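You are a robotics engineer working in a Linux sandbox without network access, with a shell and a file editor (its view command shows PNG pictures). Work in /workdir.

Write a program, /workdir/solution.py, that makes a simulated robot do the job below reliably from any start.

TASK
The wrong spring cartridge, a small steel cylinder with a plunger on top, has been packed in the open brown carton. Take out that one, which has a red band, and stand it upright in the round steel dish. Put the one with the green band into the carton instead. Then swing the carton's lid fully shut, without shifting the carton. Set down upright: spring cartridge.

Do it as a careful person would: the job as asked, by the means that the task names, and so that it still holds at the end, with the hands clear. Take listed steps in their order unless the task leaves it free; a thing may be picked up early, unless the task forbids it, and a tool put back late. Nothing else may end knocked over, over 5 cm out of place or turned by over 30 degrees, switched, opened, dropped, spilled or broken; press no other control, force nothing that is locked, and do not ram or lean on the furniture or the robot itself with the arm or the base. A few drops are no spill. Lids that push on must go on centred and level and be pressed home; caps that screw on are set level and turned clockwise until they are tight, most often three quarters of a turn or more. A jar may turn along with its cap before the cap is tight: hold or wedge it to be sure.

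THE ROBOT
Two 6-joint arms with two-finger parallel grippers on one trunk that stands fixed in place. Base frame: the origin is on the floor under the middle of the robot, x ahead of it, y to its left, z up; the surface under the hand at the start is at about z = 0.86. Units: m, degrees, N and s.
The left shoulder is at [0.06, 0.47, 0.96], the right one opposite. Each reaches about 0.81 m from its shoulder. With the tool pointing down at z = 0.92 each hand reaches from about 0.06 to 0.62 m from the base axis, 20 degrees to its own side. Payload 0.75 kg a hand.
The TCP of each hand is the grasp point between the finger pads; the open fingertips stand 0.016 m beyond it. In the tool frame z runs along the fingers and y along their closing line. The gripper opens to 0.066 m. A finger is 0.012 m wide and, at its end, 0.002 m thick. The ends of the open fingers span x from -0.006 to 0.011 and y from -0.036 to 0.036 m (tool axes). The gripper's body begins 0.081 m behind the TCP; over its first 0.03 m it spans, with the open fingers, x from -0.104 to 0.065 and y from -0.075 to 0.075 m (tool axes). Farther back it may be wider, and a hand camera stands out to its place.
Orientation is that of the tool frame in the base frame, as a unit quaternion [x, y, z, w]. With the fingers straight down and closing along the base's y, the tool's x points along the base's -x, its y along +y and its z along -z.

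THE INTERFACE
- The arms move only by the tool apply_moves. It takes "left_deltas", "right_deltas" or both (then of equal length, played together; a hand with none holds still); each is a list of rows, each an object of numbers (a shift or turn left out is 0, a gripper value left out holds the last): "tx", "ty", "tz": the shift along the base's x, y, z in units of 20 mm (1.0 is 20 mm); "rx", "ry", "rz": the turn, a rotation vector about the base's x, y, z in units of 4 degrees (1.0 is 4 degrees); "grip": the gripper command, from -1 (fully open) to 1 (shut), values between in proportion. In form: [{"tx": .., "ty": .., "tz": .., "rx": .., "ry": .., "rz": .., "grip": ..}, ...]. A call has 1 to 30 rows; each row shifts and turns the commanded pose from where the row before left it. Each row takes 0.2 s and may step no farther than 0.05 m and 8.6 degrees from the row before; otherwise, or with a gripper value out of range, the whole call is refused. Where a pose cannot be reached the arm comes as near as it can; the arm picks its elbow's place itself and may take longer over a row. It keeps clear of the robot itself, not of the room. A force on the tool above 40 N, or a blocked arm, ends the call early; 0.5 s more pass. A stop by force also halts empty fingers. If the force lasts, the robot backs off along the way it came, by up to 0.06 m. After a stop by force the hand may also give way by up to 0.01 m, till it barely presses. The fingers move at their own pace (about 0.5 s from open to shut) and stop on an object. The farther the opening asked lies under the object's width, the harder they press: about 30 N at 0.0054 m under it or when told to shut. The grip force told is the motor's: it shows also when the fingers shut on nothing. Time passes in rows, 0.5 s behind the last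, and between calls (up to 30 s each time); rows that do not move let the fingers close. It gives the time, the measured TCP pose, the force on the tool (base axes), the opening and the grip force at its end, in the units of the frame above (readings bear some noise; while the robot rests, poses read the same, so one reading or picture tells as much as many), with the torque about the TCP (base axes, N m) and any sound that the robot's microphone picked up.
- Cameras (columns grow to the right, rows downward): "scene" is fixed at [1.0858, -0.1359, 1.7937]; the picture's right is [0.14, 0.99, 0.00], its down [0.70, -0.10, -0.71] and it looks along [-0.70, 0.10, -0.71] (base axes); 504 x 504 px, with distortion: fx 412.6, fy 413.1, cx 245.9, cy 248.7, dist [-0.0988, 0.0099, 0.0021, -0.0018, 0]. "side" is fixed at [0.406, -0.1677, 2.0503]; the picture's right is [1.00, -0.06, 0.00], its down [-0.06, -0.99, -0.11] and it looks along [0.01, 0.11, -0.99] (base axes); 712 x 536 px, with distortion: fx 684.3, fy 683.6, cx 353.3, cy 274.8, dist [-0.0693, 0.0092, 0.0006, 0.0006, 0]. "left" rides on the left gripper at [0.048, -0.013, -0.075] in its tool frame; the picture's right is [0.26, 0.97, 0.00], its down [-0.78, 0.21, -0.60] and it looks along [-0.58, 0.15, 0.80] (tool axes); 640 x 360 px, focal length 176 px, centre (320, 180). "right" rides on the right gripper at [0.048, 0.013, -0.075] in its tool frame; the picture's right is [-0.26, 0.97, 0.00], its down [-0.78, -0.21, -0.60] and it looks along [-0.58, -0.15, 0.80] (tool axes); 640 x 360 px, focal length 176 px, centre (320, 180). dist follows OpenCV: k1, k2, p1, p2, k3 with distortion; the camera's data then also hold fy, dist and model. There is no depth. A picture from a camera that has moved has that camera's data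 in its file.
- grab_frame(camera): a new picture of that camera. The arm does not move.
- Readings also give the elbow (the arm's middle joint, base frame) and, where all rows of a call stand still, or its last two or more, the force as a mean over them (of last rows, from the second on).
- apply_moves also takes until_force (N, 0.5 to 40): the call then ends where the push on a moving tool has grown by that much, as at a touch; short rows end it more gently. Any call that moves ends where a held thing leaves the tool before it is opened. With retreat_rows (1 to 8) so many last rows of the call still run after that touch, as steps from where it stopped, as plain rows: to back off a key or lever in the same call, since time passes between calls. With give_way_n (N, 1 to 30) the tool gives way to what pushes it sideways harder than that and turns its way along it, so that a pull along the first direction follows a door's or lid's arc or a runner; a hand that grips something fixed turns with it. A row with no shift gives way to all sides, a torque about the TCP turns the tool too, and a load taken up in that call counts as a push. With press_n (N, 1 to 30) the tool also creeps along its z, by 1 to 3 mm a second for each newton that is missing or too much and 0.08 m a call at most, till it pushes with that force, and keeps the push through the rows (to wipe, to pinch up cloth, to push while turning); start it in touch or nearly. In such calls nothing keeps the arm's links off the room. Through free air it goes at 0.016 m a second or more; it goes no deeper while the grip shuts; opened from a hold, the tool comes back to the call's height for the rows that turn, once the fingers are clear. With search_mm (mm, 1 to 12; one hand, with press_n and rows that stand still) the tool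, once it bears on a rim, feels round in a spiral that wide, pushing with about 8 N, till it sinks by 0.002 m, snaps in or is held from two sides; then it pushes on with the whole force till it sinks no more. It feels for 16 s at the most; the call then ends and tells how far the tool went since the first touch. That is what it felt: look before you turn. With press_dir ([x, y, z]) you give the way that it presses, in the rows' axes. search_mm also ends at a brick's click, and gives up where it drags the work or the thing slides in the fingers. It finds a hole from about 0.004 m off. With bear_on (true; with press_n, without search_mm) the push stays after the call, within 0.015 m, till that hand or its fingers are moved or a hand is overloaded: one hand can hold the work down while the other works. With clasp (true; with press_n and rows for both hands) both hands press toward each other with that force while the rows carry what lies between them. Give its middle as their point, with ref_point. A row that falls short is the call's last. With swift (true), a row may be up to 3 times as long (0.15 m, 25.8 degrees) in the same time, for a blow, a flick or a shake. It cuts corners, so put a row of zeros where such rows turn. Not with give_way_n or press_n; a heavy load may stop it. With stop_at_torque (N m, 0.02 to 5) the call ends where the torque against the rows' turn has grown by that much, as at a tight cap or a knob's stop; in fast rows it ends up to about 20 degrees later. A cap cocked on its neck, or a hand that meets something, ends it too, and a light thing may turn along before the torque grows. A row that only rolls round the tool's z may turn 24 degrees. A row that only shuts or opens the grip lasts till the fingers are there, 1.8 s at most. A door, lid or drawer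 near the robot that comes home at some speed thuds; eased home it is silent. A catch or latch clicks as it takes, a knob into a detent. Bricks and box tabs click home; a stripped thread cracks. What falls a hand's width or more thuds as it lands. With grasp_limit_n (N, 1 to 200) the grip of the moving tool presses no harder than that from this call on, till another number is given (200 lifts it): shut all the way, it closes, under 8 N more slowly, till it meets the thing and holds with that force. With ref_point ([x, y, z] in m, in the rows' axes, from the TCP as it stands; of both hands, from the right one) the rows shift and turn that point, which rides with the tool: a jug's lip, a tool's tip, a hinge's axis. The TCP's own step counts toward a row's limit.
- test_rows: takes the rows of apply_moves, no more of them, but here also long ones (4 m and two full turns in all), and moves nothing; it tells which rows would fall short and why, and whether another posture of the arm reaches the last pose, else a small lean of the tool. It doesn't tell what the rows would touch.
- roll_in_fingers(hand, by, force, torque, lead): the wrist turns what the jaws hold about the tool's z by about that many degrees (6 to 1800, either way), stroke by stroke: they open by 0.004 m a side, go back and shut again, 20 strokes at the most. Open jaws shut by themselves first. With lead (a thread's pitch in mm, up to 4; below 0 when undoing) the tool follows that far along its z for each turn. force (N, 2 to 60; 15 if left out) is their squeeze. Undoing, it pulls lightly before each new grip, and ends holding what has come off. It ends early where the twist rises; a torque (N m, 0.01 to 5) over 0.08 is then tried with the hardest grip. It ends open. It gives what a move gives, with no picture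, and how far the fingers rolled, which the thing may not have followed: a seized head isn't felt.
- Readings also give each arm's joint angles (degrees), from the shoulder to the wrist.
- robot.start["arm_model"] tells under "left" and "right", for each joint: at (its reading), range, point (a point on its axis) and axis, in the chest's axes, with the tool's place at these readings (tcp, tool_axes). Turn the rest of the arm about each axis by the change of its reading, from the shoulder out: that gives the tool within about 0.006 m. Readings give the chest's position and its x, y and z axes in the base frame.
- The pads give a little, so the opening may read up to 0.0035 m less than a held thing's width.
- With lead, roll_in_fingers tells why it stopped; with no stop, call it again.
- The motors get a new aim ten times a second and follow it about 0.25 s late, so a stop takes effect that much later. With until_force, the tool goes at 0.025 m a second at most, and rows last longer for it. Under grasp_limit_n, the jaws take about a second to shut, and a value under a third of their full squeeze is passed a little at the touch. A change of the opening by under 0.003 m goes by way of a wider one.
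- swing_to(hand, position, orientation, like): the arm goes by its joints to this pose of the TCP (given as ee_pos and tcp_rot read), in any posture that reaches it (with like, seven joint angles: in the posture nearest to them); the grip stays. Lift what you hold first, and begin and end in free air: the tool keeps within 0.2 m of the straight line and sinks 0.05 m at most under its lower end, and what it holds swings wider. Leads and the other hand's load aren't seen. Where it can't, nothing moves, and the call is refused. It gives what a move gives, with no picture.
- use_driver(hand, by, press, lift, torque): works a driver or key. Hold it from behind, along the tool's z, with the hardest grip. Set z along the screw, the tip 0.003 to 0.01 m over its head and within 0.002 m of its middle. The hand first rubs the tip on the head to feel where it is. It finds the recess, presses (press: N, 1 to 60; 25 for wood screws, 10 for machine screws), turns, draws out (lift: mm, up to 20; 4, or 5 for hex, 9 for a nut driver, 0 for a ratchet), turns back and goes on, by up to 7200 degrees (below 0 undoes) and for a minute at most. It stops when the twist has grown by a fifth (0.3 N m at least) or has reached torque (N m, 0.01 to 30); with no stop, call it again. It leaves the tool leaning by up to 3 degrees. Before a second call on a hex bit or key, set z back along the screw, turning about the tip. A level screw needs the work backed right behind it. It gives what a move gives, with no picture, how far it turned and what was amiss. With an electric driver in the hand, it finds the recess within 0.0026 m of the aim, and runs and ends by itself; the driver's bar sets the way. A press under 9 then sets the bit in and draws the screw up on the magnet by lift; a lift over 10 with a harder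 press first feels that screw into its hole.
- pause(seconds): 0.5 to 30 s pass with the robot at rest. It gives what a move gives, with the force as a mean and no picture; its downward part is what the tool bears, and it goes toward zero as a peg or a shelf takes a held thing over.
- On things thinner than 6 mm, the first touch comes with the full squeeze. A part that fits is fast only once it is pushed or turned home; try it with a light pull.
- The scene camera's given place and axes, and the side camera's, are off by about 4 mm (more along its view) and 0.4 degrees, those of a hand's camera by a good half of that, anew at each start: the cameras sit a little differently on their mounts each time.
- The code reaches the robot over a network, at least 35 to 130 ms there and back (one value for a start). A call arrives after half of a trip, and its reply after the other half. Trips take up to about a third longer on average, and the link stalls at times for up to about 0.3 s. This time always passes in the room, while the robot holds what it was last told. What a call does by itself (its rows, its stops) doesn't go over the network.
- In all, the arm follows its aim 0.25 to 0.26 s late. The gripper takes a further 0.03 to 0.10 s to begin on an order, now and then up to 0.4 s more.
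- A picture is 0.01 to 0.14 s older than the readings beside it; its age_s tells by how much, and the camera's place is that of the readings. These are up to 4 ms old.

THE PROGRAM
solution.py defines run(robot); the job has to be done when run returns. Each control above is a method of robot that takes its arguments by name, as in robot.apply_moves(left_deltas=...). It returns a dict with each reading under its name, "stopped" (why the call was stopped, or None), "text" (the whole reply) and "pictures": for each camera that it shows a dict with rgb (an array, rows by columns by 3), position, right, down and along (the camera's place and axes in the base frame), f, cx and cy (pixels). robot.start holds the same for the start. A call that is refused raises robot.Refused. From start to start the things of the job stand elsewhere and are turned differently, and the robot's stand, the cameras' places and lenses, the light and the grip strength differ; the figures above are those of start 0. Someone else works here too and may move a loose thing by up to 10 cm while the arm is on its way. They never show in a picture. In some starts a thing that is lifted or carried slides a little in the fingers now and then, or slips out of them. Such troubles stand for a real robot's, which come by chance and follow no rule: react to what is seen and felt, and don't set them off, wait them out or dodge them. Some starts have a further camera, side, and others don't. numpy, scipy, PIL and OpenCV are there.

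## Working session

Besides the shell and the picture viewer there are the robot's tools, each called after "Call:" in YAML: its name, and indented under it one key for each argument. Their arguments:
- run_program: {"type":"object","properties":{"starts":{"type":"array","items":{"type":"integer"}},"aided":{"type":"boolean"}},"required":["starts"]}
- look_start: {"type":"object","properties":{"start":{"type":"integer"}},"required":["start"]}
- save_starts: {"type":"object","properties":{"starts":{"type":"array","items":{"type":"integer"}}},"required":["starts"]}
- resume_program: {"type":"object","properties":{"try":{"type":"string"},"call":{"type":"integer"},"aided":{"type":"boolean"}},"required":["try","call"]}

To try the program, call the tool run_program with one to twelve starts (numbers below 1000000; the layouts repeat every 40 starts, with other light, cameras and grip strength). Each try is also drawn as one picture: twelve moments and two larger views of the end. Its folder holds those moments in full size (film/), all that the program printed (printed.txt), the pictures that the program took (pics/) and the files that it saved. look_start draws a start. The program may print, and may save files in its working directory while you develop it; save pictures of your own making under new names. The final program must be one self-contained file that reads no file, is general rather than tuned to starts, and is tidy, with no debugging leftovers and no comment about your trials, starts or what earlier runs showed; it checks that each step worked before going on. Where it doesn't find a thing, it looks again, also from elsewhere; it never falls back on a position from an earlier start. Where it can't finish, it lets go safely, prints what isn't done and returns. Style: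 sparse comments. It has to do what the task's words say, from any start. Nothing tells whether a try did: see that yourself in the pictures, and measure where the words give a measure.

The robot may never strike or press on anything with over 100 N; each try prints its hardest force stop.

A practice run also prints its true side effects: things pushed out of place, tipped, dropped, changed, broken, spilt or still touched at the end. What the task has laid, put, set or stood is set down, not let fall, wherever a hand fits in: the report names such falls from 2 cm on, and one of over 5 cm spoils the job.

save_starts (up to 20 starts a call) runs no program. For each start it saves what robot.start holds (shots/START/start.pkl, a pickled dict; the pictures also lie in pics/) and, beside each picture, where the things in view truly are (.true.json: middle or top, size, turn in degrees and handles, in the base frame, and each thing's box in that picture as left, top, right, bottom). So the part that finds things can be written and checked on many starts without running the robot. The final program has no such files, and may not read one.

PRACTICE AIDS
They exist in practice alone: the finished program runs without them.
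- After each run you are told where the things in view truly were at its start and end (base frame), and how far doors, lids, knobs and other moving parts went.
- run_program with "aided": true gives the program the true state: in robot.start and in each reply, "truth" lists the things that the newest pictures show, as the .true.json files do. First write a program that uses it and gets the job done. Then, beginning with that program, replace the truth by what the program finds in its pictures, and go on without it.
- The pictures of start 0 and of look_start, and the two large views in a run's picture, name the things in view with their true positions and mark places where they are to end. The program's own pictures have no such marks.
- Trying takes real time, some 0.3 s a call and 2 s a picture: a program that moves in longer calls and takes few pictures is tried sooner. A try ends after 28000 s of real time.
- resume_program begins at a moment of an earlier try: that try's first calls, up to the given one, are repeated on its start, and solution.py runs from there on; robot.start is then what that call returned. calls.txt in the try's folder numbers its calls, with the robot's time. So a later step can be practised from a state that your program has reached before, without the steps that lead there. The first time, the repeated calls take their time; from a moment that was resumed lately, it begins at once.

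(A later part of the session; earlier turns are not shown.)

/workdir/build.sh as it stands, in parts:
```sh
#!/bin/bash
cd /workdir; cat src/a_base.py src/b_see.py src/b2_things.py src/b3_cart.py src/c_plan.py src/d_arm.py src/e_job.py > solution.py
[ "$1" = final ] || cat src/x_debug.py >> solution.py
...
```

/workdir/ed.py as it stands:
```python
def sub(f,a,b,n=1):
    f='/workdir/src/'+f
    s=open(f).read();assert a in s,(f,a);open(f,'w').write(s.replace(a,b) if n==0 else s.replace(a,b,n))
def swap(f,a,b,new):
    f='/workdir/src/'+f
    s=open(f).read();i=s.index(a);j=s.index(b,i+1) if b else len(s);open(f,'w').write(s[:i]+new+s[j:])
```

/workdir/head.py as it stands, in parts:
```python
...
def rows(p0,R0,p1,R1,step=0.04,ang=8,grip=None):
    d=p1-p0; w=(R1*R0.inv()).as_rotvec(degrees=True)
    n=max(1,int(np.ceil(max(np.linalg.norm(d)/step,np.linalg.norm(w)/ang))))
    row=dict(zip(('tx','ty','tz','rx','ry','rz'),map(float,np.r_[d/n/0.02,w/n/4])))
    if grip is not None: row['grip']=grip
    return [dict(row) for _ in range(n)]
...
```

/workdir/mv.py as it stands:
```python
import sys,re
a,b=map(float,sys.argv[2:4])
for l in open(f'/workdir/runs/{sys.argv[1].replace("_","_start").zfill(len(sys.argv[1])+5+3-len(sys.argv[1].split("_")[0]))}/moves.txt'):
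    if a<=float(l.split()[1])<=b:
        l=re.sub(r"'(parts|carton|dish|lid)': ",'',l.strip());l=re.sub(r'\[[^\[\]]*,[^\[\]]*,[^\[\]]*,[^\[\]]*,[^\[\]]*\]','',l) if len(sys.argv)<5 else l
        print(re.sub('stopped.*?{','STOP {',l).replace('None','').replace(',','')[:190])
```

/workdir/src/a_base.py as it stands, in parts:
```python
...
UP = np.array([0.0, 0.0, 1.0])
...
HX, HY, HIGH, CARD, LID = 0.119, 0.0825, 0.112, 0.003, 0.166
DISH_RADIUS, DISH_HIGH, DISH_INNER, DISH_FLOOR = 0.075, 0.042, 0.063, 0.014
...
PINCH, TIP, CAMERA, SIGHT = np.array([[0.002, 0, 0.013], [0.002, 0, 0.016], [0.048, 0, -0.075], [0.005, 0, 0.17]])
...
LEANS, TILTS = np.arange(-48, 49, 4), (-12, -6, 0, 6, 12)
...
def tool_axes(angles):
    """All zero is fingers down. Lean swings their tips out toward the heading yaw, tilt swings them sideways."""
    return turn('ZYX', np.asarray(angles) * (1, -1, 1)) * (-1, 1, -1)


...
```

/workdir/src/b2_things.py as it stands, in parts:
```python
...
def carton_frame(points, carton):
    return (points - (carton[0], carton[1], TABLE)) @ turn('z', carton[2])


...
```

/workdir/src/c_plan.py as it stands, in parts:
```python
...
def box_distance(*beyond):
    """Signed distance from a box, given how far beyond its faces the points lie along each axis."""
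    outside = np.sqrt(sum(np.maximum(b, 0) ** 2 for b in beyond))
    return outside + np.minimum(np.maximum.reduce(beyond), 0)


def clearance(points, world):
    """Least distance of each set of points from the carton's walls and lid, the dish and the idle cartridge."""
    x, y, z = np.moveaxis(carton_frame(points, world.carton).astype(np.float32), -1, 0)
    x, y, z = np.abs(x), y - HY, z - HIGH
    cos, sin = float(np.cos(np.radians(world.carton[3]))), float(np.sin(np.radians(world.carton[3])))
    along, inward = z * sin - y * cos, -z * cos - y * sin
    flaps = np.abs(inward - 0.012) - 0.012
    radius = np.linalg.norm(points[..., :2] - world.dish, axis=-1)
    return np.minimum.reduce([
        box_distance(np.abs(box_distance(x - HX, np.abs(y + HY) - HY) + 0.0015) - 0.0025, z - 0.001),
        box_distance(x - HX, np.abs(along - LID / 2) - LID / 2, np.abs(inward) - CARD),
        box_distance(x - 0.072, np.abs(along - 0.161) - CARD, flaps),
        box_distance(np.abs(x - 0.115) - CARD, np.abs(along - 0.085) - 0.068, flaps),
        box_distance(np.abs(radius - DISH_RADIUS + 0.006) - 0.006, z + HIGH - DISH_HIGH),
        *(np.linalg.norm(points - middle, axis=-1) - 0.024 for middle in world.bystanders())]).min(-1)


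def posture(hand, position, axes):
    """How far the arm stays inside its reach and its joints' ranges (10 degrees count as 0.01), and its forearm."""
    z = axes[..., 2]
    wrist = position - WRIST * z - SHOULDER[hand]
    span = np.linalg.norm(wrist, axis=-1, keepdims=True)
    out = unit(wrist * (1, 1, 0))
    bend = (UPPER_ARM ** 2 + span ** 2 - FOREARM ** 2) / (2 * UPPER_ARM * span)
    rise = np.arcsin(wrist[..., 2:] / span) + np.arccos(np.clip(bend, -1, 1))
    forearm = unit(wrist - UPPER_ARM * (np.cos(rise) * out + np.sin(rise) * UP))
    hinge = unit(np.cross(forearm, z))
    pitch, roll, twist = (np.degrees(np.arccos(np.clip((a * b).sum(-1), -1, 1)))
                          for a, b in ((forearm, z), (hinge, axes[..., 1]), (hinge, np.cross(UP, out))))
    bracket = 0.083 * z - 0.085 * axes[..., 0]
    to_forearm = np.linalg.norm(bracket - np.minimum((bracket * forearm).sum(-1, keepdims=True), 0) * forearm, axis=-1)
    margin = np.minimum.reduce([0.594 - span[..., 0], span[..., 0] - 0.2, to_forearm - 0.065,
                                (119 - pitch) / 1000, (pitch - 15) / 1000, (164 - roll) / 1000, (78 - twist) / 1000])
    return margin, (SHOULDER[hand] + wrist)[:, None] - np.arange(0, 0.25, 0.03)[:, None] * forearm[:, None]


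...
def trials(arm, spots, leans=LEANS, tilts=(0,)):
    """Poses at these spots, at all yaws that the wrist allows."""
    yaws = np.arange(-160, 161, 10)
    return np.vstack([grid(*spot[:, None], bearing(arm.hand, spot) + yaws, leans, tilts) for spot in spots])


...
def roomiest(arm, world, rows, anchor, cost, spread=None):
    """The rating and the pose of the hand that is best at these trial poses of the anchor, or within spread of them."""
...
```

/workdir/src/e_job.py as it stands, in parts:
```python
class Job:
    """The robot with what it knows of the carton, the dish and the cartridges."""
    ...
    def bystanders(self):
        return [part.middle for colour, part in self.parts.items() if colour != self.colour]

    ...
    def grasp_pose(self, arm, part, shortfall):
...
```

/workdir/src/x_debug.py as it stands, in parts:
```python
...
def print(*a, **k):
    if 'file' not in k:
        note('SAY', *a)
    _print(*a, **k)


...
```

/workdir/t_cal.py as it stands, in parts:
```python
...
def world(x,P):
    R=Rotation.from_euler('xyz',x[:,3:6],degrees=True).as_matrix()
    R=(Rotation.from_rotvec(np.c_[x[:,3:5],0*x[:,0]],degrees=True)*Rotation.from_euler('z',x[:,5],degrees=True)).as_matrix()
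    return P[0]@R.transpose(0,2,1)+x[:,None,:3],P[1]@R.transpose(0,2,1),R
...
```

```bash
cd /workdir && python - <<'E'
from ed import *
swap('c_plan.py','def clearance(','def posture(','''def clearance(points, world):
    """Least distance of each set of points from the carton's walls and lid, the dish and the idle cartridge.

    Walls and lid count as thick on the side away from a set's last point, so that no set can straddle them.
    """
    x, y, z = np.moveaxis(carton_frame(points, world.carton).astype(np.float32), -1, 0)
    x, y, z = np.abs(x), y - HY, z - HIGH
    cos, sin = float(np.cos(np.radians(world.carton[3]))), float(np.sin(np.radians(world.carton[3])))
    along, inward = z * sin - y * cos, -z * cos - y * sin
    outward = box_distance(x - HX, np.abs(y + HY) - HY) + CARD / 2
    flaps = np.abs(inward - 0.012) - 0.012
    radius = np.linalg.norm(points[..., :2] - world.dish, axis=-1)

    def sheet(offset):
        return np.abs(offset + 0.012 * np.sign(offset[..., -1:])) - 0.012 - 0.7 * CARD

    return np.minimum.reduce([
        box_distance(sheet(outward), z - CARD * (x > HX - 2 * CARD)),
        box_distance(x - HX, np.abs(along - LID / 2) - LID / 2, sheet(inward)),
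        box_distance(x - 0.072, np.abs(along - 0.161) - CARD, flaps),
        box_distance(np.abs(x - 0.115) - CARD, np.abs(along - 0.085) - 0.068, flaps),
        box_distance(np.abs(radius - DISH_RADIUS + 0.006) - 0.006, z + HIGH - DISH_HIGH),
        *(np.linalg.norm(points - middle, axis=-1) - 0.024 for middle in world.bystanders())]).min(-1)


''')
E
cat > t_map.py <<'E'
from common import *
import sys
class R: start={'pictures':{},**{h+k:v for h,s in (('right',-1),('left',1)) for k,v in (('_ee_pos',[0.3,0.47*s,1.158]),('_tcp_rot',[0,1,0,0]),('_finger_gap',0.066))}}
def job(cx,cy):
    j=Job(R);j.carton=np.array([cx,cy,0,110.]);j.dish=np.array([0.47,-0.33]);j.colour='red';return j
if __name__=='__main__':
  for c in sys.argv[1:]:
    cx,cy=map(float,c.split(','));j=job(cx,cy);print(c)
    xs=(-0.1,-0.09,-0.075,-0.06,-0.03,0,0.03,0.06,0.09)
    print('    ',' '.join('%9d'%(x*1000) for x in xs))
    for dy in (0.06,0.045,0.03,0,-0.03,-0.045,-0.06):
        o=[]
        for dx in xs:
            p=SimpleNamespace(middle=np.array([cx+dx,cy+dy,0.879]),axis=UP,upright=True)
            r=[j.grasp_pose(a,p,lambda s:0)[0] for a in (j.right,j.left)]
            o.append('%4d/%-4d'%tuple(max(-99,round(x*1000)) for x in r))
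        print('%4d'%(dy*1000),' '.join(o),flush=True)
E
export OMP_NUM_THREADS=1; (python t_map.py 0.45,-0.05 > o1 &  python t_map.py 0.5,-0.05 > o2; wait); cat o1 o2
```

```text
0.45,-0.05
          -100       -90       -75       -60       -30         0        30        60        90
  60   -9/-12    -5/-9     -3/-11     1/-10     9/-12    10/-12     9/-12     1/-12    -4/-15 
  45   -5/-11     2/-10     8/-12    11/-11    16/-14    18/-10    17/-10    10/-10     2/-14 
  30   -3/-10     1/-7     10/-10    12/-11    14/-11    18/-12    18/-14    13/-14     1/-15 
   0    0/-11     3/-6      4/-5      6/-8     16/-6     16/2      14/2      11/-14     3/-15 
 -30   -6/-12    -3/-7      2/-11     7/-11    17/-9     19/-2     16/-6     11/-15     0/-17 
 -45   -7/-12    -6/-10    -2/-13     4/-12    16/-9     18/-6     15/-12     6/-17     1/-19 
 -60   -8/-13    -7/-12    -6/-13    -1/-14    10/-14     9/-11     5/-15    -5/-26    -7/-19 
0.5,-0.05
          -100       -90       -75       -60       -30         0        30        60        90
  60  -10/-11    -5/-10    -3/-11     1/-9      9/-12    10/-12     9/-12     1/-14    -4/-15 
  45   -9/-11     0/-12     7/-12    11/-10    16/-10    18/-13    16/-11    10/-11     3/-15 
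  30   -5/-10    -2/-7      4/-11     9/-12    12/-13    17/-12    18/-12    13/-15     1/-16 
   0    1/-12     2/-7      2/-13     2/-12     8/-12    13/-7      9/-9      7/-16     2/-15 
 -30   -4/-12    -2/-7      1/-13     2/-14    12/-14    15/-2      9/-6     -1/-17    -3/-19 
 -45   -6/-11    -8/-13    -2/-13    -1/-14    10/-15    13/-5      4/-12    -1/-19   -12/-22 
 -60   -8/-12    -7/-14    -7/-14    -5/-15     3/-14     3/-10    -6/-19   -10/-21   -11/-35 
```

```bash
cd /workdir && python br.py 13_3 380 530 | grep -v route; python mv.py 13_3 462 490
```

```text
 380.5 #52 call 235 right {[([379, -94, 876], 0), ([285, -150, 873], 0)], [471, -350], [466, -63, -7.0], 115.5}
 380.5    at [ 332 -220 1024] want [ 331 -222 1023][125  32   0] dz -2 E [-5.2 -1.8 -1.9] gap 0.0
 380.5    spots [[304, -154]]
 380.5    cart [ 298 -149  874] moved [16  3 -2] axis [-4.  3. 57.] fit 0.66 red -0.34
 380.5    cart [ 298 -150  875] moved [-6  4 -1] axis [-3.  2. 57.] fit 0.65 red -0.34
 384.0 #53 call 237 right {[([379, -94, 876], 0), ([285, -150, 873], 0)], [471, -350], [466, -63, -7.0], 115.5}
 384.0    at [ 415 -123 1038] want [ 415 -126 1037][140  20   0] dz -2 E [-5.2 -1.8 -1.9] gap 0.0
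 384.0    hand [17 -3  0] [2.1 2.1 3.3] 0.85
 384.0    spots [[372, -85], [300, -148]]
 384.0    cart [374 -86 877] moved [ 0  6 -2] axis [ 0. -3. 57.] fit 0.53 red 0.2
 384.0    cart [373 -85 872] moved [ 1  0 -7] axis [-1. -3. 57.] fit 0.53 red 0.21
 384.0    cart [ 283 -144  879] moved [-17   4   3] axis [ 1. -0. 57.] fit 0.73 red -0.25
 384.0 found red [375 -87 878] [ 0.  0. 10.] 0.53
 384.0    grasp right 0 [372 -84 891][140 -12   0]
 384.0    grasp left -765 [367 -85 889][-7 47  0]
 384.0    grasp right 0 [372 -84 891][140 -12   0]
 384.0    grasp left -115 [367 -85 889][-7 47  0]
 384.0 BEGIN pick
 390.9 grip 0.046 0.0456 [ 416 -122 1038]
 390.9    grasp right 0 [372 -84 891][140 -12   0]
 390.9    way [372 -84 891][140 -12   0] [ 378  -76 1026][140 -15   0] [ 0  1  1  3  4  5 17 20 20 20]
 393.3 #54 call 240 right {[([379, -94, 876], 0), ([285, -150, 873], 0)], [471, -350], [466, -63, -7.0], 115.5}
 393.3    at [ 380  -73 1026] want [ 378  -76 1026][140 -15   0] dz -2 E [-3.1  0.2  1.4] gap 0.0456
 393.3    hand [ 3 -4  7] [ 0.5 -0.4 -0.4] 0.67
 393.3    cart [375 -87 891] moved [ 0  0 12] axis [ 3. -1. 57.] fit 0.61 red 0.0
 393.3    grasp right 0 [374 -88 894][131  12  -1]
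 393.3    way [374 -88 894][131  12  -1] [ 378  -78 1029][141   9  -3] [ 1  2  2  2  3  7 15 20 20 20]
 402.6 #55 call 247 right {[([379, -94, 876], 0), ([285, -150, 873], 0)], [471, -350], [466, -63, -7.0], 115.5}
 402.6    at [376 -82 981] want [375 -82 984][141   9  -3] dz 5 E [-2.6 -0.3  1. ] gap 0.0456
 402.6    hand [ 1 -1 -2] [-1.   1.3  1.9] 0.86
 402.6    cart [372 -88 881] moved [-2 -1  1] axis [ 0. -1. 57.] fit 0.69 red 0.18
 409.3    reach off 11 [ 0 -2 10] [372 -88 953][141  12  -3]
 410.5 #56 call 254 right {[([367, -113, 876], 0), ([285, -150, 873], 0)], [471, -350], [448, -82, -3.0], 145.1}
 410.5    at [373 -89 938] want [372 -88 938][136  12  -3] dz 2 E [-3.6  1.   3. ] gap 0.0453
 410.5    hand [14 24 -3] [ 0.6 -0.8 -4.1] 0.6
 410.5    cart [ 358 -101  879] moved [-14 -14   0] axis [  7. -10.  56.] fit 0.47 red 0.0
 410.5 SAY Trying again: things are not where they were seen.
 410.5 BEGIN survey
 410.5    way [372 -88 938][136  12  -3] [ 369  -86 1028][146  12   1] [-2 14 18 20 20 20 20]
 429.5 #57 call 267 scene {[([367, -113, 876], 0), ([285, -150, 873], 0)], [471, -350], [446, -84, -3.0], 148.6}
 429.5 #58 call 268 side {[([367, -113, 876], 0), ([285, -150, 873], 0)], [471, -350], [446, -84, -3.0], 148.6}
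 429.5 carton [440 -82] [ -2.6 148. ] 0.78
 429.5 dish [ 466 -350] 0.7
 435.5 #59 call 270 right {[([367, -113, 876], 0), ([285, -150, 873], 0)], [471, -350], [446, -84, -3.0], 148.6}
 435.5    at [ 333 -146 1041] want [ 332 -148 1041][61 20  0] dz 0 E [-2.9  0.3 -1.1] gap 0.0456
 435.5    hand [-2 -7 -4] [-0.8 -0.7  3.3] 0.79
 435.5    spots [[371, -97]]
 435.5    cart [370 -98 876] moved [12  2 -3] axis [ -8. -11.  55.] fit 0.48 red 0.0
 435.5    cart [371 -97 874] moved [ 0  0 -5] axis [ -8. -11.  55.] fit 0.48 red 0.0
 435.5 found None [369 -99 879] [ 0.  0. 10.] 0.48
 435.5    grasp right 2 [367 -96 891][173   0  12]
 435.5    grasp left -763 [360 -98 889][ 2 50 -6]
 435.5    grasp right 2 [367 -96 891][173   0  12]
 435.5    grasp left -22 [360 -98 889][ 2 50 -6]
 435.5 BEGIN pick
 440.4 grip 0.046 0.0456 [ 333 -145 1037]
 440.4    grasp right 2 [367 -96 891][173   0  12]
 440.4    way [367 -96 891][173   0  12] [ 373  -97 1026][178   0  12] [ 7 13 15 20 20 20 20 20 20 20]
 445.1 #60 call 273 right {[([367, -113, 876], 0), ([285, -150, 873], 0)], [471, -350], [446, -84, -3.0], 148.6}
 445.1    at [ 373  -93 1029] want [ 373  -97 1026][178   0  12] dz -4 E [-3.7 -0.5  2.1] gap 0.0456
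 445.1    hand [ 1 -4  4] [ 2.6  0.9 -1.4] 0.89
 445.1    cart [ 360 -102  877] moved [-9 -3 -2] axis [-1. -2. 57.] fit 0.6 red 0.09
 445.1    grasp right 0 [ 362 -103  892][195  16  -1]
 445.1    way [ 362 -103  892][195  16  -1] [ 374  -89 1027][180  16  -1] [ 2  3  4 10 20 20 20 20 20 20]
 452.4 #61 call 278 right {[([367, -113, 876], 0), ([285, -150, 873], 0)], [471, -350], [446, -84, -3.0], 148.6}
 452.4    at [376 -84 984] want [374 -89 982][195  16   1] dz 0 E [-1.1  0.4  0.7] gap 0.0456
 452.4    hand [1 4 1] [-0.9  0.4  0.3] 0.78
 452.4    cart [ 360 -106  879] moved [-1 -4  0] axis [ 1. -1. 57.] fit 0.79 red 0.38
 458.4 #62 call 283 right {[([367, -113, 876], 0), ([285, -150, 873], 0)], [471, -350], [446, -84, -3.0], 148.6}
 458.4    at [ 362 -102  939] want [ 363 -101  937][195  16  -1] dz 0 E [-2.   0.8  1. ] gap 0.0456
 458.4    hand [1 3 0] [-2.   0.3  2.1] 0.8
 458.4    cart [ 360 -109  881] moved [ 0 -3  2] axis [ 1.  1. 57.] fit 0.78 red 0.49
 469.7    reach off 14 [-1  0 14] [ 362 -109  893][195  16  -1]
 469.7 #63 call 293 right {[([366, -126, 876], 0), ([285, -150, 873], 0)], [471, -350], [443, -93, 1.0], 175.0}
 469.7    at [ 361 -109  907] want [ 362 -109  893][195  16  -1] dz 1 E [-4.   1.1  3.1] gap 0.0456
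 469.7    hand [ 5 12  1] [ 0.7  1.8 -2.1] 0.77
 469.7    cart [ 359 -121  880] moved [ -1 -12   0] axis [ 1.  0. 57.] fit 0.69 red 0.58
 474.8    reach off 12 [ 2 -3 11] [ 360 -121  893][195  16  -1]
 478.9    reach off 12 [ 1  0 12] [ 360 -121  893][195  16  -1]
 478.9 #64 call 302 right {[([367, -129, 882], 7), ([285, -150, 873], 0)], [471, -350], [443, -98, 1.0], 175.0}
 478.9    at [ 361 -121  905] want [ 360 -121  893][195  16  -1] dz 2 E [-3.2  3.   1.1] gap 0.045
 478.9    hand [ 6  0 -5] [-3.1  0.1  0.4] 0.65
 478.9    cart [ 361 -125  881] moved [ 2 -4  1] axis [ 5. -1. 57.] fit 0.66 red 0.55
 484.1    reach off 9 [-1 -1  9] [ 362 -125  894][195  16  -1]
 485.5 grip 0 0.0214 [ 361 -126  903]
 485.5 BEGIN put
 485.5    drop dish 20 [ 466 -350  912][159  16   0]
 485.5    drop dish 20 [ 466 -350  912][159  16   0]
 485.5    way [ 466 -350  912][159  16   0] [ 466 -350 1032][159  16   0] [20 20 20 20 20 20 20 20 20]
 485.5    way [ 362 -125  894][195  16  -1] [ 389 -108 1029][195  13   1] [-1  4  4 13 20 20 20 20 20 20]
 490.1    reach off 6 [ 1 -2 -5] [ 368 -124  909][195  13  -1]
 505.4 #65 call 322 right {[([470, -351, 1009], 5), ([285, -150, 873], 0)], [471, -350], [443, -103, 4.0], 175.0}
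 505.4    at [ 468 -350 1028] want [ 466 -350 1032][159  16   0] dz -3 E [-6.3  3.1  1.5] gap 0.0214
 505.4    hand [ 9 -6  2] [ 5.2  2.2 -0. ] 0.73
 505.4    cart [ 465 -348 1011] moved [-1 -1  2] axis [ 4. -6. 57.] fit 0.61 red 0.53
 505.4    drop dish 20 [ 458 -344  910][159  15   0]
 505.4    way [ 458 -344  910][159  15   0] [ 458 -344 1030][159  15   0] [20 20 20 20 20 20 20 20 20]
 510.2 #66 call 326 right {[([463, -343, 985], 4), ([285, -150, 873], 0)], [471, -350], [443, -103, 4.0], 175.0}
 510.2    at [ 459 -338 1005] want [ 458 -344 1000][159  15   0] dz -2 E [-1.   5.3  1.7] gap 0.0214
 510.2    hand [ 1 -3  4] [ 0.8  1.8 -0. ] 0.66
 510.2    cart [ 457 -338  988] moved [ 0  1 -2] axis [-1. -1. 57.] fit 0.61 red 0.62
 513.3 #67 call 329 right {[([462, -345, 933], 5), ([285, -150, 873], 0)], [471, -350], [443, -103, 4.0], 175.0}
 513.3    at [ 457 -340  957] want [ 457 -341  956][159  15   0] dz 3 E [-0.2  7.   1.8] gap 0.0214
 513.3    hand [-4  3 -2] [0.1 0.3 0. ] 0.73
 513.3    cart [ 455 -340  932] moved [ 0  0 -2] axis [-4.  1. 57.] fit 0.63 red 0.58
 516.2 #68 call 332 right {[([466, -349, 906], 6), ([285, -150, 873], 0)], [471, -350], [443, -103, 4.0], 175.0}
 516.2    at [ 461 -344  927] want [ 461 -345  928][159  15   0] dz 1 E [-0.1  7.3  1.8] gap 0.0214
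 516.2    hand [-3  1  0] [0.6 0.  0. ] 0.82
 516.2    cart [ 460 -344  906] moved [ 1 -1  1] axis [-3. -0. 57.] fit 0.62 red 0.48
 525.2 touch -3 load ([4, 0, 21], 17)
 526.6 grip 0.046 0.0459 [ 465 -346  904]
 526.6 BEGIN survey
 526.6    way [ 464 -345  921][159  15   0] [ 464 -345 1026][159  15   0] [20 20 20 20 20 20 20 20]

286 463.1 right 3 [ 362 -110  912] 0.0456 0.0 [-0.7 -2.2 3.2]   {[([364 -127 876] 0) ([285 -150 873] 0)] [471 -350] [441 -94 1.0] 175.0}
287 464.2 right 2 [ 360 -112  906] 0.0456 0.0 [-12.9 -11.9 -1.0]   {[([364 -128 876] 0) ([285 -150 873] 0)] [471 -350] [441 -95 1.0] 175.0}
288 465.2 right 2 [ 361 -111  906] 0.0456 0.0 [-15.0 -15.3 -1.4]   {[([364 -128 876] 0) ([285 -150 873] 0)] [471 -350] [441 -95 1.0] 175.0}
289 466.4 right 3 [ 363 -108  906] 0.0459 0.8 [-18.2 -17.5 12.5]   {[([365 -127 876] 0) ([285 -150 873] 0)] [471 -350] [442 -94 1.0] 175.0}
290 467.6 right 3 [ 363 -108  905] 0.0456 0.2 [-21.8 -19.2 21.4]   {[([365 -126 876] 0) ([285 -150 873] 0)] [471 -350] [442 -94 1.0] 175.0}
291 468.7 right 2 [ 361 -109  906] 0.0456 0.0 [-22.9 -18.7 21.4]   {[([365 -126 876] 0) ([285 -150 873] 0)] [471 -350] [443 -93 1.0] 175.0}
292 469.7 right 2 [ 361 -109  906] 0.0456 0.0 [-22.8 -18.3 21.8]   {[([366 -126 876] 0) ([285 -150 873] 0)] [471 -350] [443 -93 1.0] 175.0}
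294 471.7 right 3 [ 363 -115  903] 0.044 0.2 [10.3 17.5 31.1]   {[([367 -126 878] 2) ([285 -150 873] 0)] [471 -350] [445 -94 1.0] 175.0}
295 472.7 right 2 [ 363 -123  902] 0.0437 0.0 [9.4 14.2 29.1]   {[([367 -128 881] 6) ([285 -150 873] 0)] [471 -350] [445 -99 1.0] 175.0}
296 473.8 right 2 [ 363 -124  902] 0.044 0.0 [10.8 11.7 31.3]   {[([367 -129 882] 7) ([285 -150 873] 0)] [471 -350] [445 -100 1.0] 175.0}
297 474.8 right 2 [ 363 -124  902] 0.044 0.0 [-2.9 -4.9 22.3]   {[([367 -129 882] 7) ([285 -150 873] 0)] [471 -350] [445 -100 1.0] 175.0}
298 475.8 right 2 [ 362 -124  902] 0.044 0.0 [-4.2 -9.2 20.4]   {[([367 -129 882] 7) ([285 -150 873] 0)] [471 -350] [444 -99 1.0] 175.0}
299 476.8 right 2 [ 362 -122  902] 0.0446 0.0 [-6.2 -12.1 19.6]   {[([367 -129 882] 7) ([285 -150 873] 0)] [471 -350] [444 -98 1.0] 175.0}
300 477.9 right 2 [ 362 -121  902] 0.0446 0.1 [4.1 -3.4 24.3]   {[([367 -129 882] 7) ([285 -150 873] 0)] [471 -350] [444 -98 1.0] 175.0}
301 478.9 right 2 [ 361 -121  903] 0.045 0.0 [2.6 -6.2 22.8]   {[([367 -129 882] 7) ([285 -150 873] 0)] [471 -350] [443 -98 1.0] 175.0}
303 481.0 right 2 [ 362 -125  905] 0.0456 0.1 [19.1 12.7 27.2]   {[([367 -130 883] 8) ([285 -150 873] 0)] [471 -350] [442 -102 1.0] 175.0}
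304 482.1 right 2 [ 362 -126  906] 0.0456 0.0 [18.0 10.8 28.3]   {[([367 -130 884] 9) ([285 -150 873] 0)] [471 -350] [442 -103 1.0] 175.0}
305 483.1 right 2 [ 362 -126  906] 0.0456 0.1 [15.6 7.5 28.1]   {[([367 -130 884] 9) ([285 -150 873] 0)] [471 -350] [442 -103 1.0] 175.0}
306 484.1 right 2 [ 361 -126  906] 0.0456 0.1 [-5.2 -10.5 19.5]   {[([367 -130 885] 10) ([285 -150 873] 0)] [471 -350] [442 -104 1.0] 175.0}
307 485.5 right 3 [ 361 -126  906] 0.0214 32.8 [-1.6 -7.1 21.3]   {[([366 -130 885] 5) ([285 -150 873] 0)] [471 -350] [442 -103 1.0] 175.0}
308 487.1 right 3 [ 362 -124  906] 0.0214 32.8 [2.5 -0.8 11.2]   {[([368 -129 885] 5) ([285 -150 873] 0)] [471 -350] [442 -102 1.0] 175.0}
309 488.1 right 2 [ 364 -120  906] 0.0214 32.7 [12.6 13.3 11.0]   {[([370 -124 885] 6) ([285 -150 873] 0)] [471 -350] [442 -100 1.0] 175.0}
310 489.1 right 2 [ 364 -121  906] 0.0214 33.4 [10.7 14.5 6.1]   {[([370 -125 885] 6) ([285 -150 873] 0)] [471 -350] [442 -101 1.0] 175.0}
```

```bash
cd /workdir && python br.py 13_10; python mv.py 13_10 46 62
```

```text
013_start10 16:pick gap0.0211 41:put dish DROP 49:!!None ['heard: thud'] 50:<the cartridge slipped out of the fingers.> 65:<Giving up: no hand can get at the red cartridge.> 76:<Not done: stand the red cartridge in the dish; sta> 76 DONE 39 {[([476, -322, 875], 96), ([464, -351, 874], 1)], [502, -420], [506, -261, -8.0], 112.1}
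29 48.2 right 9 [ 502 -337 1019] 0.0129 33.7 [19.7 7.8 3.1]   {[([504 -329 985] 13) ([464 -351 874] 1)] [502 -420] [506 -261 -8.0] 112.1}
30 49.6 right 4 [ 502 -423 1025] 0.0399 0.1 [0.3 0.6 -5.5]   {[([476 -322 875] 96) ([464 -351 874] 1)] [502 -420] [506 -261 -8.0] 112.1}
31 50.9 right 3 [ 502 -422 1026] 0.0 25.8 [-5.1 0.1 -7.3]   {[([476 -322 875] 96) ([464 -351 874] 1)] [502 -420] [506 -261 -8.0] 112.1}
32 54.7 right 16 [ 306 -469 1158] 0.0 26.0 [10.2 0.8 7.3]   {[([476 -322 875] 96) ([464 -351 874] 1)] [502 -420] [506 -261 -8.0] 112.1}
35 58.9 right 8 [ 415 -432 1040] 0.0 26.3 [0.1 -1.3 6.3]   {[([476 -322 875] 96)] [502 -420] [506 -261 -8.0] 112.1}
```

```bash
cd /workdir && python mv.py 13_3 393 411 a;  python mv.py 13_3 444 463 a; python mv.py 13_10 38 49
```

```text
239 393.3 right 7 [ 380  -73 1028] 0.0456 0.1 [-14.8 -24.8 -10.7] [56.7 32.9 0.0 49.0 -14.4 98.6 -83.7]  {[([379 -94 876] 0) ([285 -150 873] 0)] [471 -350] [466 -63 -7.0] 115.5}
241 396.6 right 6 [ 382  -71 1008] 0.0456 0.0 [20.1 23.1 7.1] [47.4 31.4 0.0 54.6 9.6 92.5 -91.5]  {[([379 -94 876] 0) ([285 -150 873] 0)] [471 -350] [466 -63 -7.0] 115.5}
242 397.8 right 3 [ 378  -78 1024] 0.0456 0.1 [19.3 20.9 7.9] [46.6 27.8 0.0 58.0 10.9 90.6 -92.4]  {[([379 -94 876] 0) ([285 -150 873] 0)] [471 -350] [466 -63 -7.0] 115.5}
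243 399.0 right 3 [ 378  -79 1008] 0.0456 0.0 [18.3 19.8 6.3] [46.5 26.4 0.0 63.3 11.1 85.9 -93.5]  {[([379 -94 876] 0) ([285 -150 873] 0)] [471 -350] [466 -63 -7.0] 115.5}
244 400.4 right 3 [ 378  -79 1002] 0.0456 0.1 [10.5 11.0 4.2] [46.5 26.4 0.0 64.6 11.1 84.4 -94.2]  {[([379 -94 876] 0) ([285 -150 873] 0)] [471 -350] [466 -63 -7.0] 115.5}
245 401.4 right 2 [377 -80 996] 0.0456 0.0 [11.0 12.3 6.7] [46.5 26.4 0.0 65.7 11.1 83.7 -94.1]  {[([379 -94 876] 0) ([285 -150 873] 0)] [471 -350] [466 -63 -7.0] 115.5}
246 402.6 right 3 [376 -82 976] 0.0456 0.2 [13.4 13.4 4.4] [46.5 26.4 0.0 69.4 11.1 80.4 -94.3]  {[([379 -94 876] 0) ([285 -150 873] 0)] [471 -350] [466 -63 -7.0] 115.5}
248 404.8 right 3 [372 -87 965] 0.0453 0.0 [17.9 18.1 6.7] [46.5 25.2 0.0 73.5 11.0 77.4 -94.0]  {[([378 -98 876] 0) ([285 -150 873] 0)] [471 -350] [464 -66 -6.0] 118.0}
249 406.0 right 3 [372 -86 965] 0.045 0.2 [14.9 16.5 15.3] [45.4 23.3 0.0 77.2 14.4 73.0 -95.7]  {[([378 -99 877] 0) ([285 -150 873] 0)] [471 -350] [463 -67 -6.0] 119.2}
250 407.2 right 3 [372 -87 963] 0.045 0.0 [1.1 3.1 15.6] [45.1 23.1 0.0 77.9 14.8 72.3 -96.3]  {[([378 -99 877] 1) ([285 -150 873] 0)] [471 -350] [463 -68 -6.0] 119.5}
251 408.2 right 2 [372 -90 963] 0.0446 0.1 [-8.3 -8.5 17.1] [45.0 23.2 0.0 77.8 14.6 73.0 -96.4]  {[([377 -100 878] 3) ([285 -150 873] 0)] [471 -350] [463 -69 -6.0] 119.5}
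252 409.3 right 2 [372 -90 961] 0.045 0.2 [-8.7 -9.6 14.8] [45.1 23.9 0.0 76.9 14.3 74.1 -96.4]  {[([377 -100 878] 3) ([285 -150 873] 0)] [471 -350] [462 -70 -6.0] 119.5}
253 410.5 right 3 [373 -89 935] 0.0453 0.0 [8.8 6.5 16.9] [45.4 25.8 0.0 78.7 13.7 71.3 -91.8]  {[([367 -113 876] 0) ([285 -150 873] 0)] [471 -350] [448 -82 -3.0] 145.1}
272 445.1 right 19 [ 373  -93 1033] 0.0456 0.0 [-13.5 -16.7 -7.6] [52.4 35.9 0.0 42.2 -5.3 109.9 -124.7]  {[([367 -113 876] 0) ([285 -150 873] 0)] [471 -350] [446 -84 -3.0] 148.6}
274 448.4 right 5 [ 374  -83 1029] 0.0456 0.0 [-23.0 -22.2 -11.3] [46.5 39.2 0.0 37.8 12.1 111.7 -129.3]  {[([367 -113 876] 0) ([285 -150 873] 0)] [471 -350] [446 -84 -3.0] 148.6}
275 449.4 right 2 [ 378  -87 1010] 0.0456 0.1 [25.2 25.2 9.1] [45.3 39.6 0.0 41.1 13.4 109.8 -131.1]  {[([367 -113 876] 0) ([285 -150 873] 0)] [471 -350] [446 -84 -3.0] 148.6}
276 450.6 right 3 [ 375  -89 1026] 0.0456 0.0 [22.8 23.0 7.0] [45.3 37.6 0.0 41.3 13.5 110.0 -130.7]  {[([367 -113 876] 0) ([285 -150 873] 0)] [471 -350] [446 -84 -3.0] 148.6}
277 452.4 right 5 [376 -84 985] 0.0456 0.1 [8.5 8.1 7.6] [47.8 41.3 0.0 42.5 7.9 108.5 -145.0]  {[([367 -113 876] 0) ([285 -150 873] 0)] [471 -350] [446 -84 -3.0] 148.6}
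279 454.7 right 3 [372 -93 949] 0.0456 0.1 [20.7 24.5 4.2] [47.5 40.0 0.0 52.0 7.3 102.3 -151.9]  {[([367 -113 876] 0) ([285 -150 873] 0)] [471 -350] [446 -84 -3.0] 148.6}
280 455.9 right 3 [373 -94 962] 0.0456 0.1 [-2.8 -1.6 -9.4] [47.3 38.6 0.0 51.8 7.3 102.6 -151.9]  {[([367 -113 876] 0) ([285 -150 873] 0)] [471 -350] [446 -84 -3.0] 148.6}
281 457.0 right 2 [375 -92 956] 0.0456 0.1 [21.1 23.1 3.8] [47.2 37.9 0.0 54.1 7.3 99.5 -151.9]  {[([367 -113 876] 0) ([285 -150 873] 0)] [471 -350] [446 -84 -3.0] 148.6}
282 458.4 right 4 [ 362 -102  939] 0.0456 0.2 [18.8 20.1 2.7] [46.6 33.6 0.0 65.1 9.7 92.0 -148.7]  {[([367 -113 876] 0) ([285 -150 873] 0)] [471 -350] [446 -84 -3.0] 148.6}
284 460.6 right 3 [ 361 -108  923] 0.0456 0.0 [16.9 18.7 1.8] [45.4 28.8 0.0 75.8 11.6 80.7 -149.3]  {[([364 -125 876] 0) ([285 -150 873] 0)] [471 -350] [442 -92 0.0] 175.0}
285 461.9 right 3 [ 362 -110  919] 0.0456 0.0 [8.6 9.2 4.8] [45.8 28.8 0.0 76.4 10.2 80.0 -149.1]  {[([364 -126 876] 0) ([285 -150 873] 0)] [471 -350] [442 -93 0.0] 175.0}
23 38.0 right 3 [ 500 -104  908] 0.0459 0.0 [4.4 2.4 6.0]   {[([500 -99 876] 0) ([474 -287 873] 0)] [504 -416] [500 -100 0.0] 110.1}
24 39.2 right 3 [ 499 -101  892] 0.0459 0.0 [3.1 2.3 4.9]   {[([500 -99 876] 0) ([474 -287 873] 0)] [504 -416] [500 -100 0.0] 110.1}
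26 41.6 right 3 [ 498 -101  891] 0.0211 32.3 [3.0 2.6 6.9]   {[([498 -99 876] 0) ([474 -287 873] 0)] [504 -416] [500 -100 0.0] 110.1}
27 44.4 right 10 [ 501 -120 1002] 0.0125 33.1 [9.4 6.5 -3.7]   {[([508 -116 969] 12) ([474 -287 873] 0)] [504 -416] [500 -100 0.0] 110.1}
28 45.8 right 4 [ 501 -120 1025] 0.0125 33.3 [11.1 9.5 0.0]   {[([509 -114 993] 14) ([474 -287 873] 0)] [504 -416] [500 -100 0.0] 110.1}
29 48.2 right 9 [ 502 -337 1019] 0.0129 33.7 [19.7 7.8 3.1]   {[([504 -329 985] 13) ([464 -351 874] 1)] [502 -420] [506 -261 -8.0] 112.1}
```

```bash
cd /workdir && grep -h "reach off" runs/012*/trace.txt runs/013_start4/trace.txt runs/013_start12/trace.txt runs/013_start10/trace.txt | head -30
cat > t_map2.py <<'E'
from t_map import *
def gp(j,arm,p,hold):
    spot=p+hold*UP
    def cost(rows):
        axes=tool_axes(rows[:,3:]);held=UP@axes;skew=np.degrees(np.arcsin(np.abs(held[:,1])))
        off=np.abs(np.einsum('ij,ijk->ik',rows[:,:3]-spot,axes))
        return 3e-4*skew+2e-3*np.maximum(skew-14,0)+off@(3,0.6,3)+2*np.maximum(off[:,1]-0.007,0)
    return roomiest(arm,j,trials(arm,[spot],LEANS,TILTS),PINCH,cost,(0.002,0.002,0,5,2,3))
if __name__=='__main__':
  for c in sys.argv[1:]:
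    cx,cy=map(float,c.split(','));j=job(cx,cy);print(c)
    xs=(-0.1,-0.09,-0.075,-0.06,-0.03,0,0.03,0.06,0.09)
    print('    ',' '.join('%9d'%(x*1000) for x in xs))
    for dy in (0.06,0.045,0.03,0,-0.03,-0.045,-0.06):
        o=[]
        for dx in xs:
            r=[gp(j,a,np.array([cx+dx,cy+dy,0.879]),0.018)[0] for a in (j.right,j.left)]
            o.append('%4d/%-4d'%tuple(max(-99,round(x*1000)) for x in r))
        print('%4d'%(dy*1000),' '.join(o),flush=True)
E
export OMP_NUM_THREADS=1; (python t_map2.py 0.45,-0.05 0.55,0.05 > o1 &  python t_map2.py 0.5,-0.05 0.45,0.05 > o2; wait); cat o1 o2
```

```text
0.45,-0.05
          -100       -90       -75       -60       -30         0        30        60        90
  60   -6/-6     -3/-5      0/-6      4/-7     11/-10    12/-9     11/-9      3/-10    -3/-13 
  45    0/-10     4/-7     11/-10    15/-6     19/-7     19/-6     19/-7     15/-6      3/-11 
  30    1/-7      5/-3     13/-9     16/-9     16/-10    19/-10    19/-11    18/-12     6/-13 
   0    5/-6      8/-3     10/-2     15/-2     19/-2     19/3      19/3      16/-5      5/-14 
 -30    6/-5      9/-3     10/-3     15/1      19/-2     19/3      18/-1     15/-11     4/-13 
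 -45    0/-5     -2/-7      2/-10    14/-6     18/-5     17/-1     15/-8      9/-16     3/-36 
 -60   -5/-9     -5/-10     2/-10     7/-12    11/-10     9/-6      7/-11     3/-21    -4/-35 
0.55,0.05
          -100       -90       -75       -60       -30         0        30        60        90
  60   -9/-6    -12/-5    -11/-7    -12/-5    -14/-9    -15/-10   -18/-10   -73/-13   -99/-13 
  45  -10/-7     -9/-9    -12/-7    -10/-7    -13/-9     -4/-7    -16/-4    -36/-9    -87/-13 
  30   -7/-5     -7/-3    -10/-4    -10/-5     -6/-1     -2/2     -16/0     -17/-5    -70/-13 
   0   -3/0      -4/0      -9/1     -10/6     -10/2     -10/4     -11/4     -15/4     -19/-14 
 -30   -3/0      -2/-3    -10/0      -9/8     -10/2     -11/5     -10/0     -11/-5    -15/-11 
 -45   -8/0      -7/-5     -8/-5     -5/-5     -5/-2     -7/2     -12/-3    -13/-12   -17/-15 
 -60   -6/-5     -4/-4     -6/-8     -4/-3     -5/-6     -8/-5    -11/-8    -11/-12   -13/-26 
0.5,-0.05
          -100       -90       -75       -60       -30         0        30        60        90
  60   -6/-6     -3/-5      0/-6      3/-5     11/-9     12/-9     11/-10     4/-13    -2/-13 
  45    0/-9      2/-9     11/-10    14/-6     19/-6     19/-7     19/-7     15/-8      3/-13 
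  30    0/-8      4/-3      9/-10    15/-9     16/-10    19/-11    19/-11    18/-13     6/-13 
   0    2/-8      9/-2     10/-9     12/-5     18/-9     17/-1     16/-10    14/-14     4/-14 
 -30    4/-6      6/-5      7/-11    13/-8     17/-10    16/1      11/-2      2/-15    -2/-16 
 -45    0/-5     -4/-7      2/-11    11/-12    13/-12    13/-1      4/-8     -1/-14    -9/-18 
 -60   -5/-9     -3/-10    -2/-10     5/-12     5/-12     3/-7      0/-14     0/-14    -5/-38 
0.45,0.05
          -100       -90       -75       -60       -30         0        30        60        90
  60   -7/-6     -8/-5     -1/-6      3/-5     11/-4     11/1       9/-2      4/-5     -9/-12 
  45    0/-1     -6/-7      1/-4      7/0      13/0      19/5      19/10     15/4       2/-1  
  30    1/0      -3/1       0/1       3/2      10/10     19/14     17/13     15/5       0/-3  
   0    0/0      -3/4       0/5       5/8      10/9       8/10      7/5       1/4      -5/-7  
 -30    1/3      -2/3       1/4       6/5       5/4       4/4      -6/0     -10/-6    -10/-9  
 -45   -3/0      -7/-4     -3/-5      4/4       0/-2     -3/0      -4/-4     -6/-10   -10/-10 
 -60   -6/-7     -4/-5     -3/-5     -1/3      -2/-2     -1/-2     -3/-10    -6/-10    -7/-11 
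```

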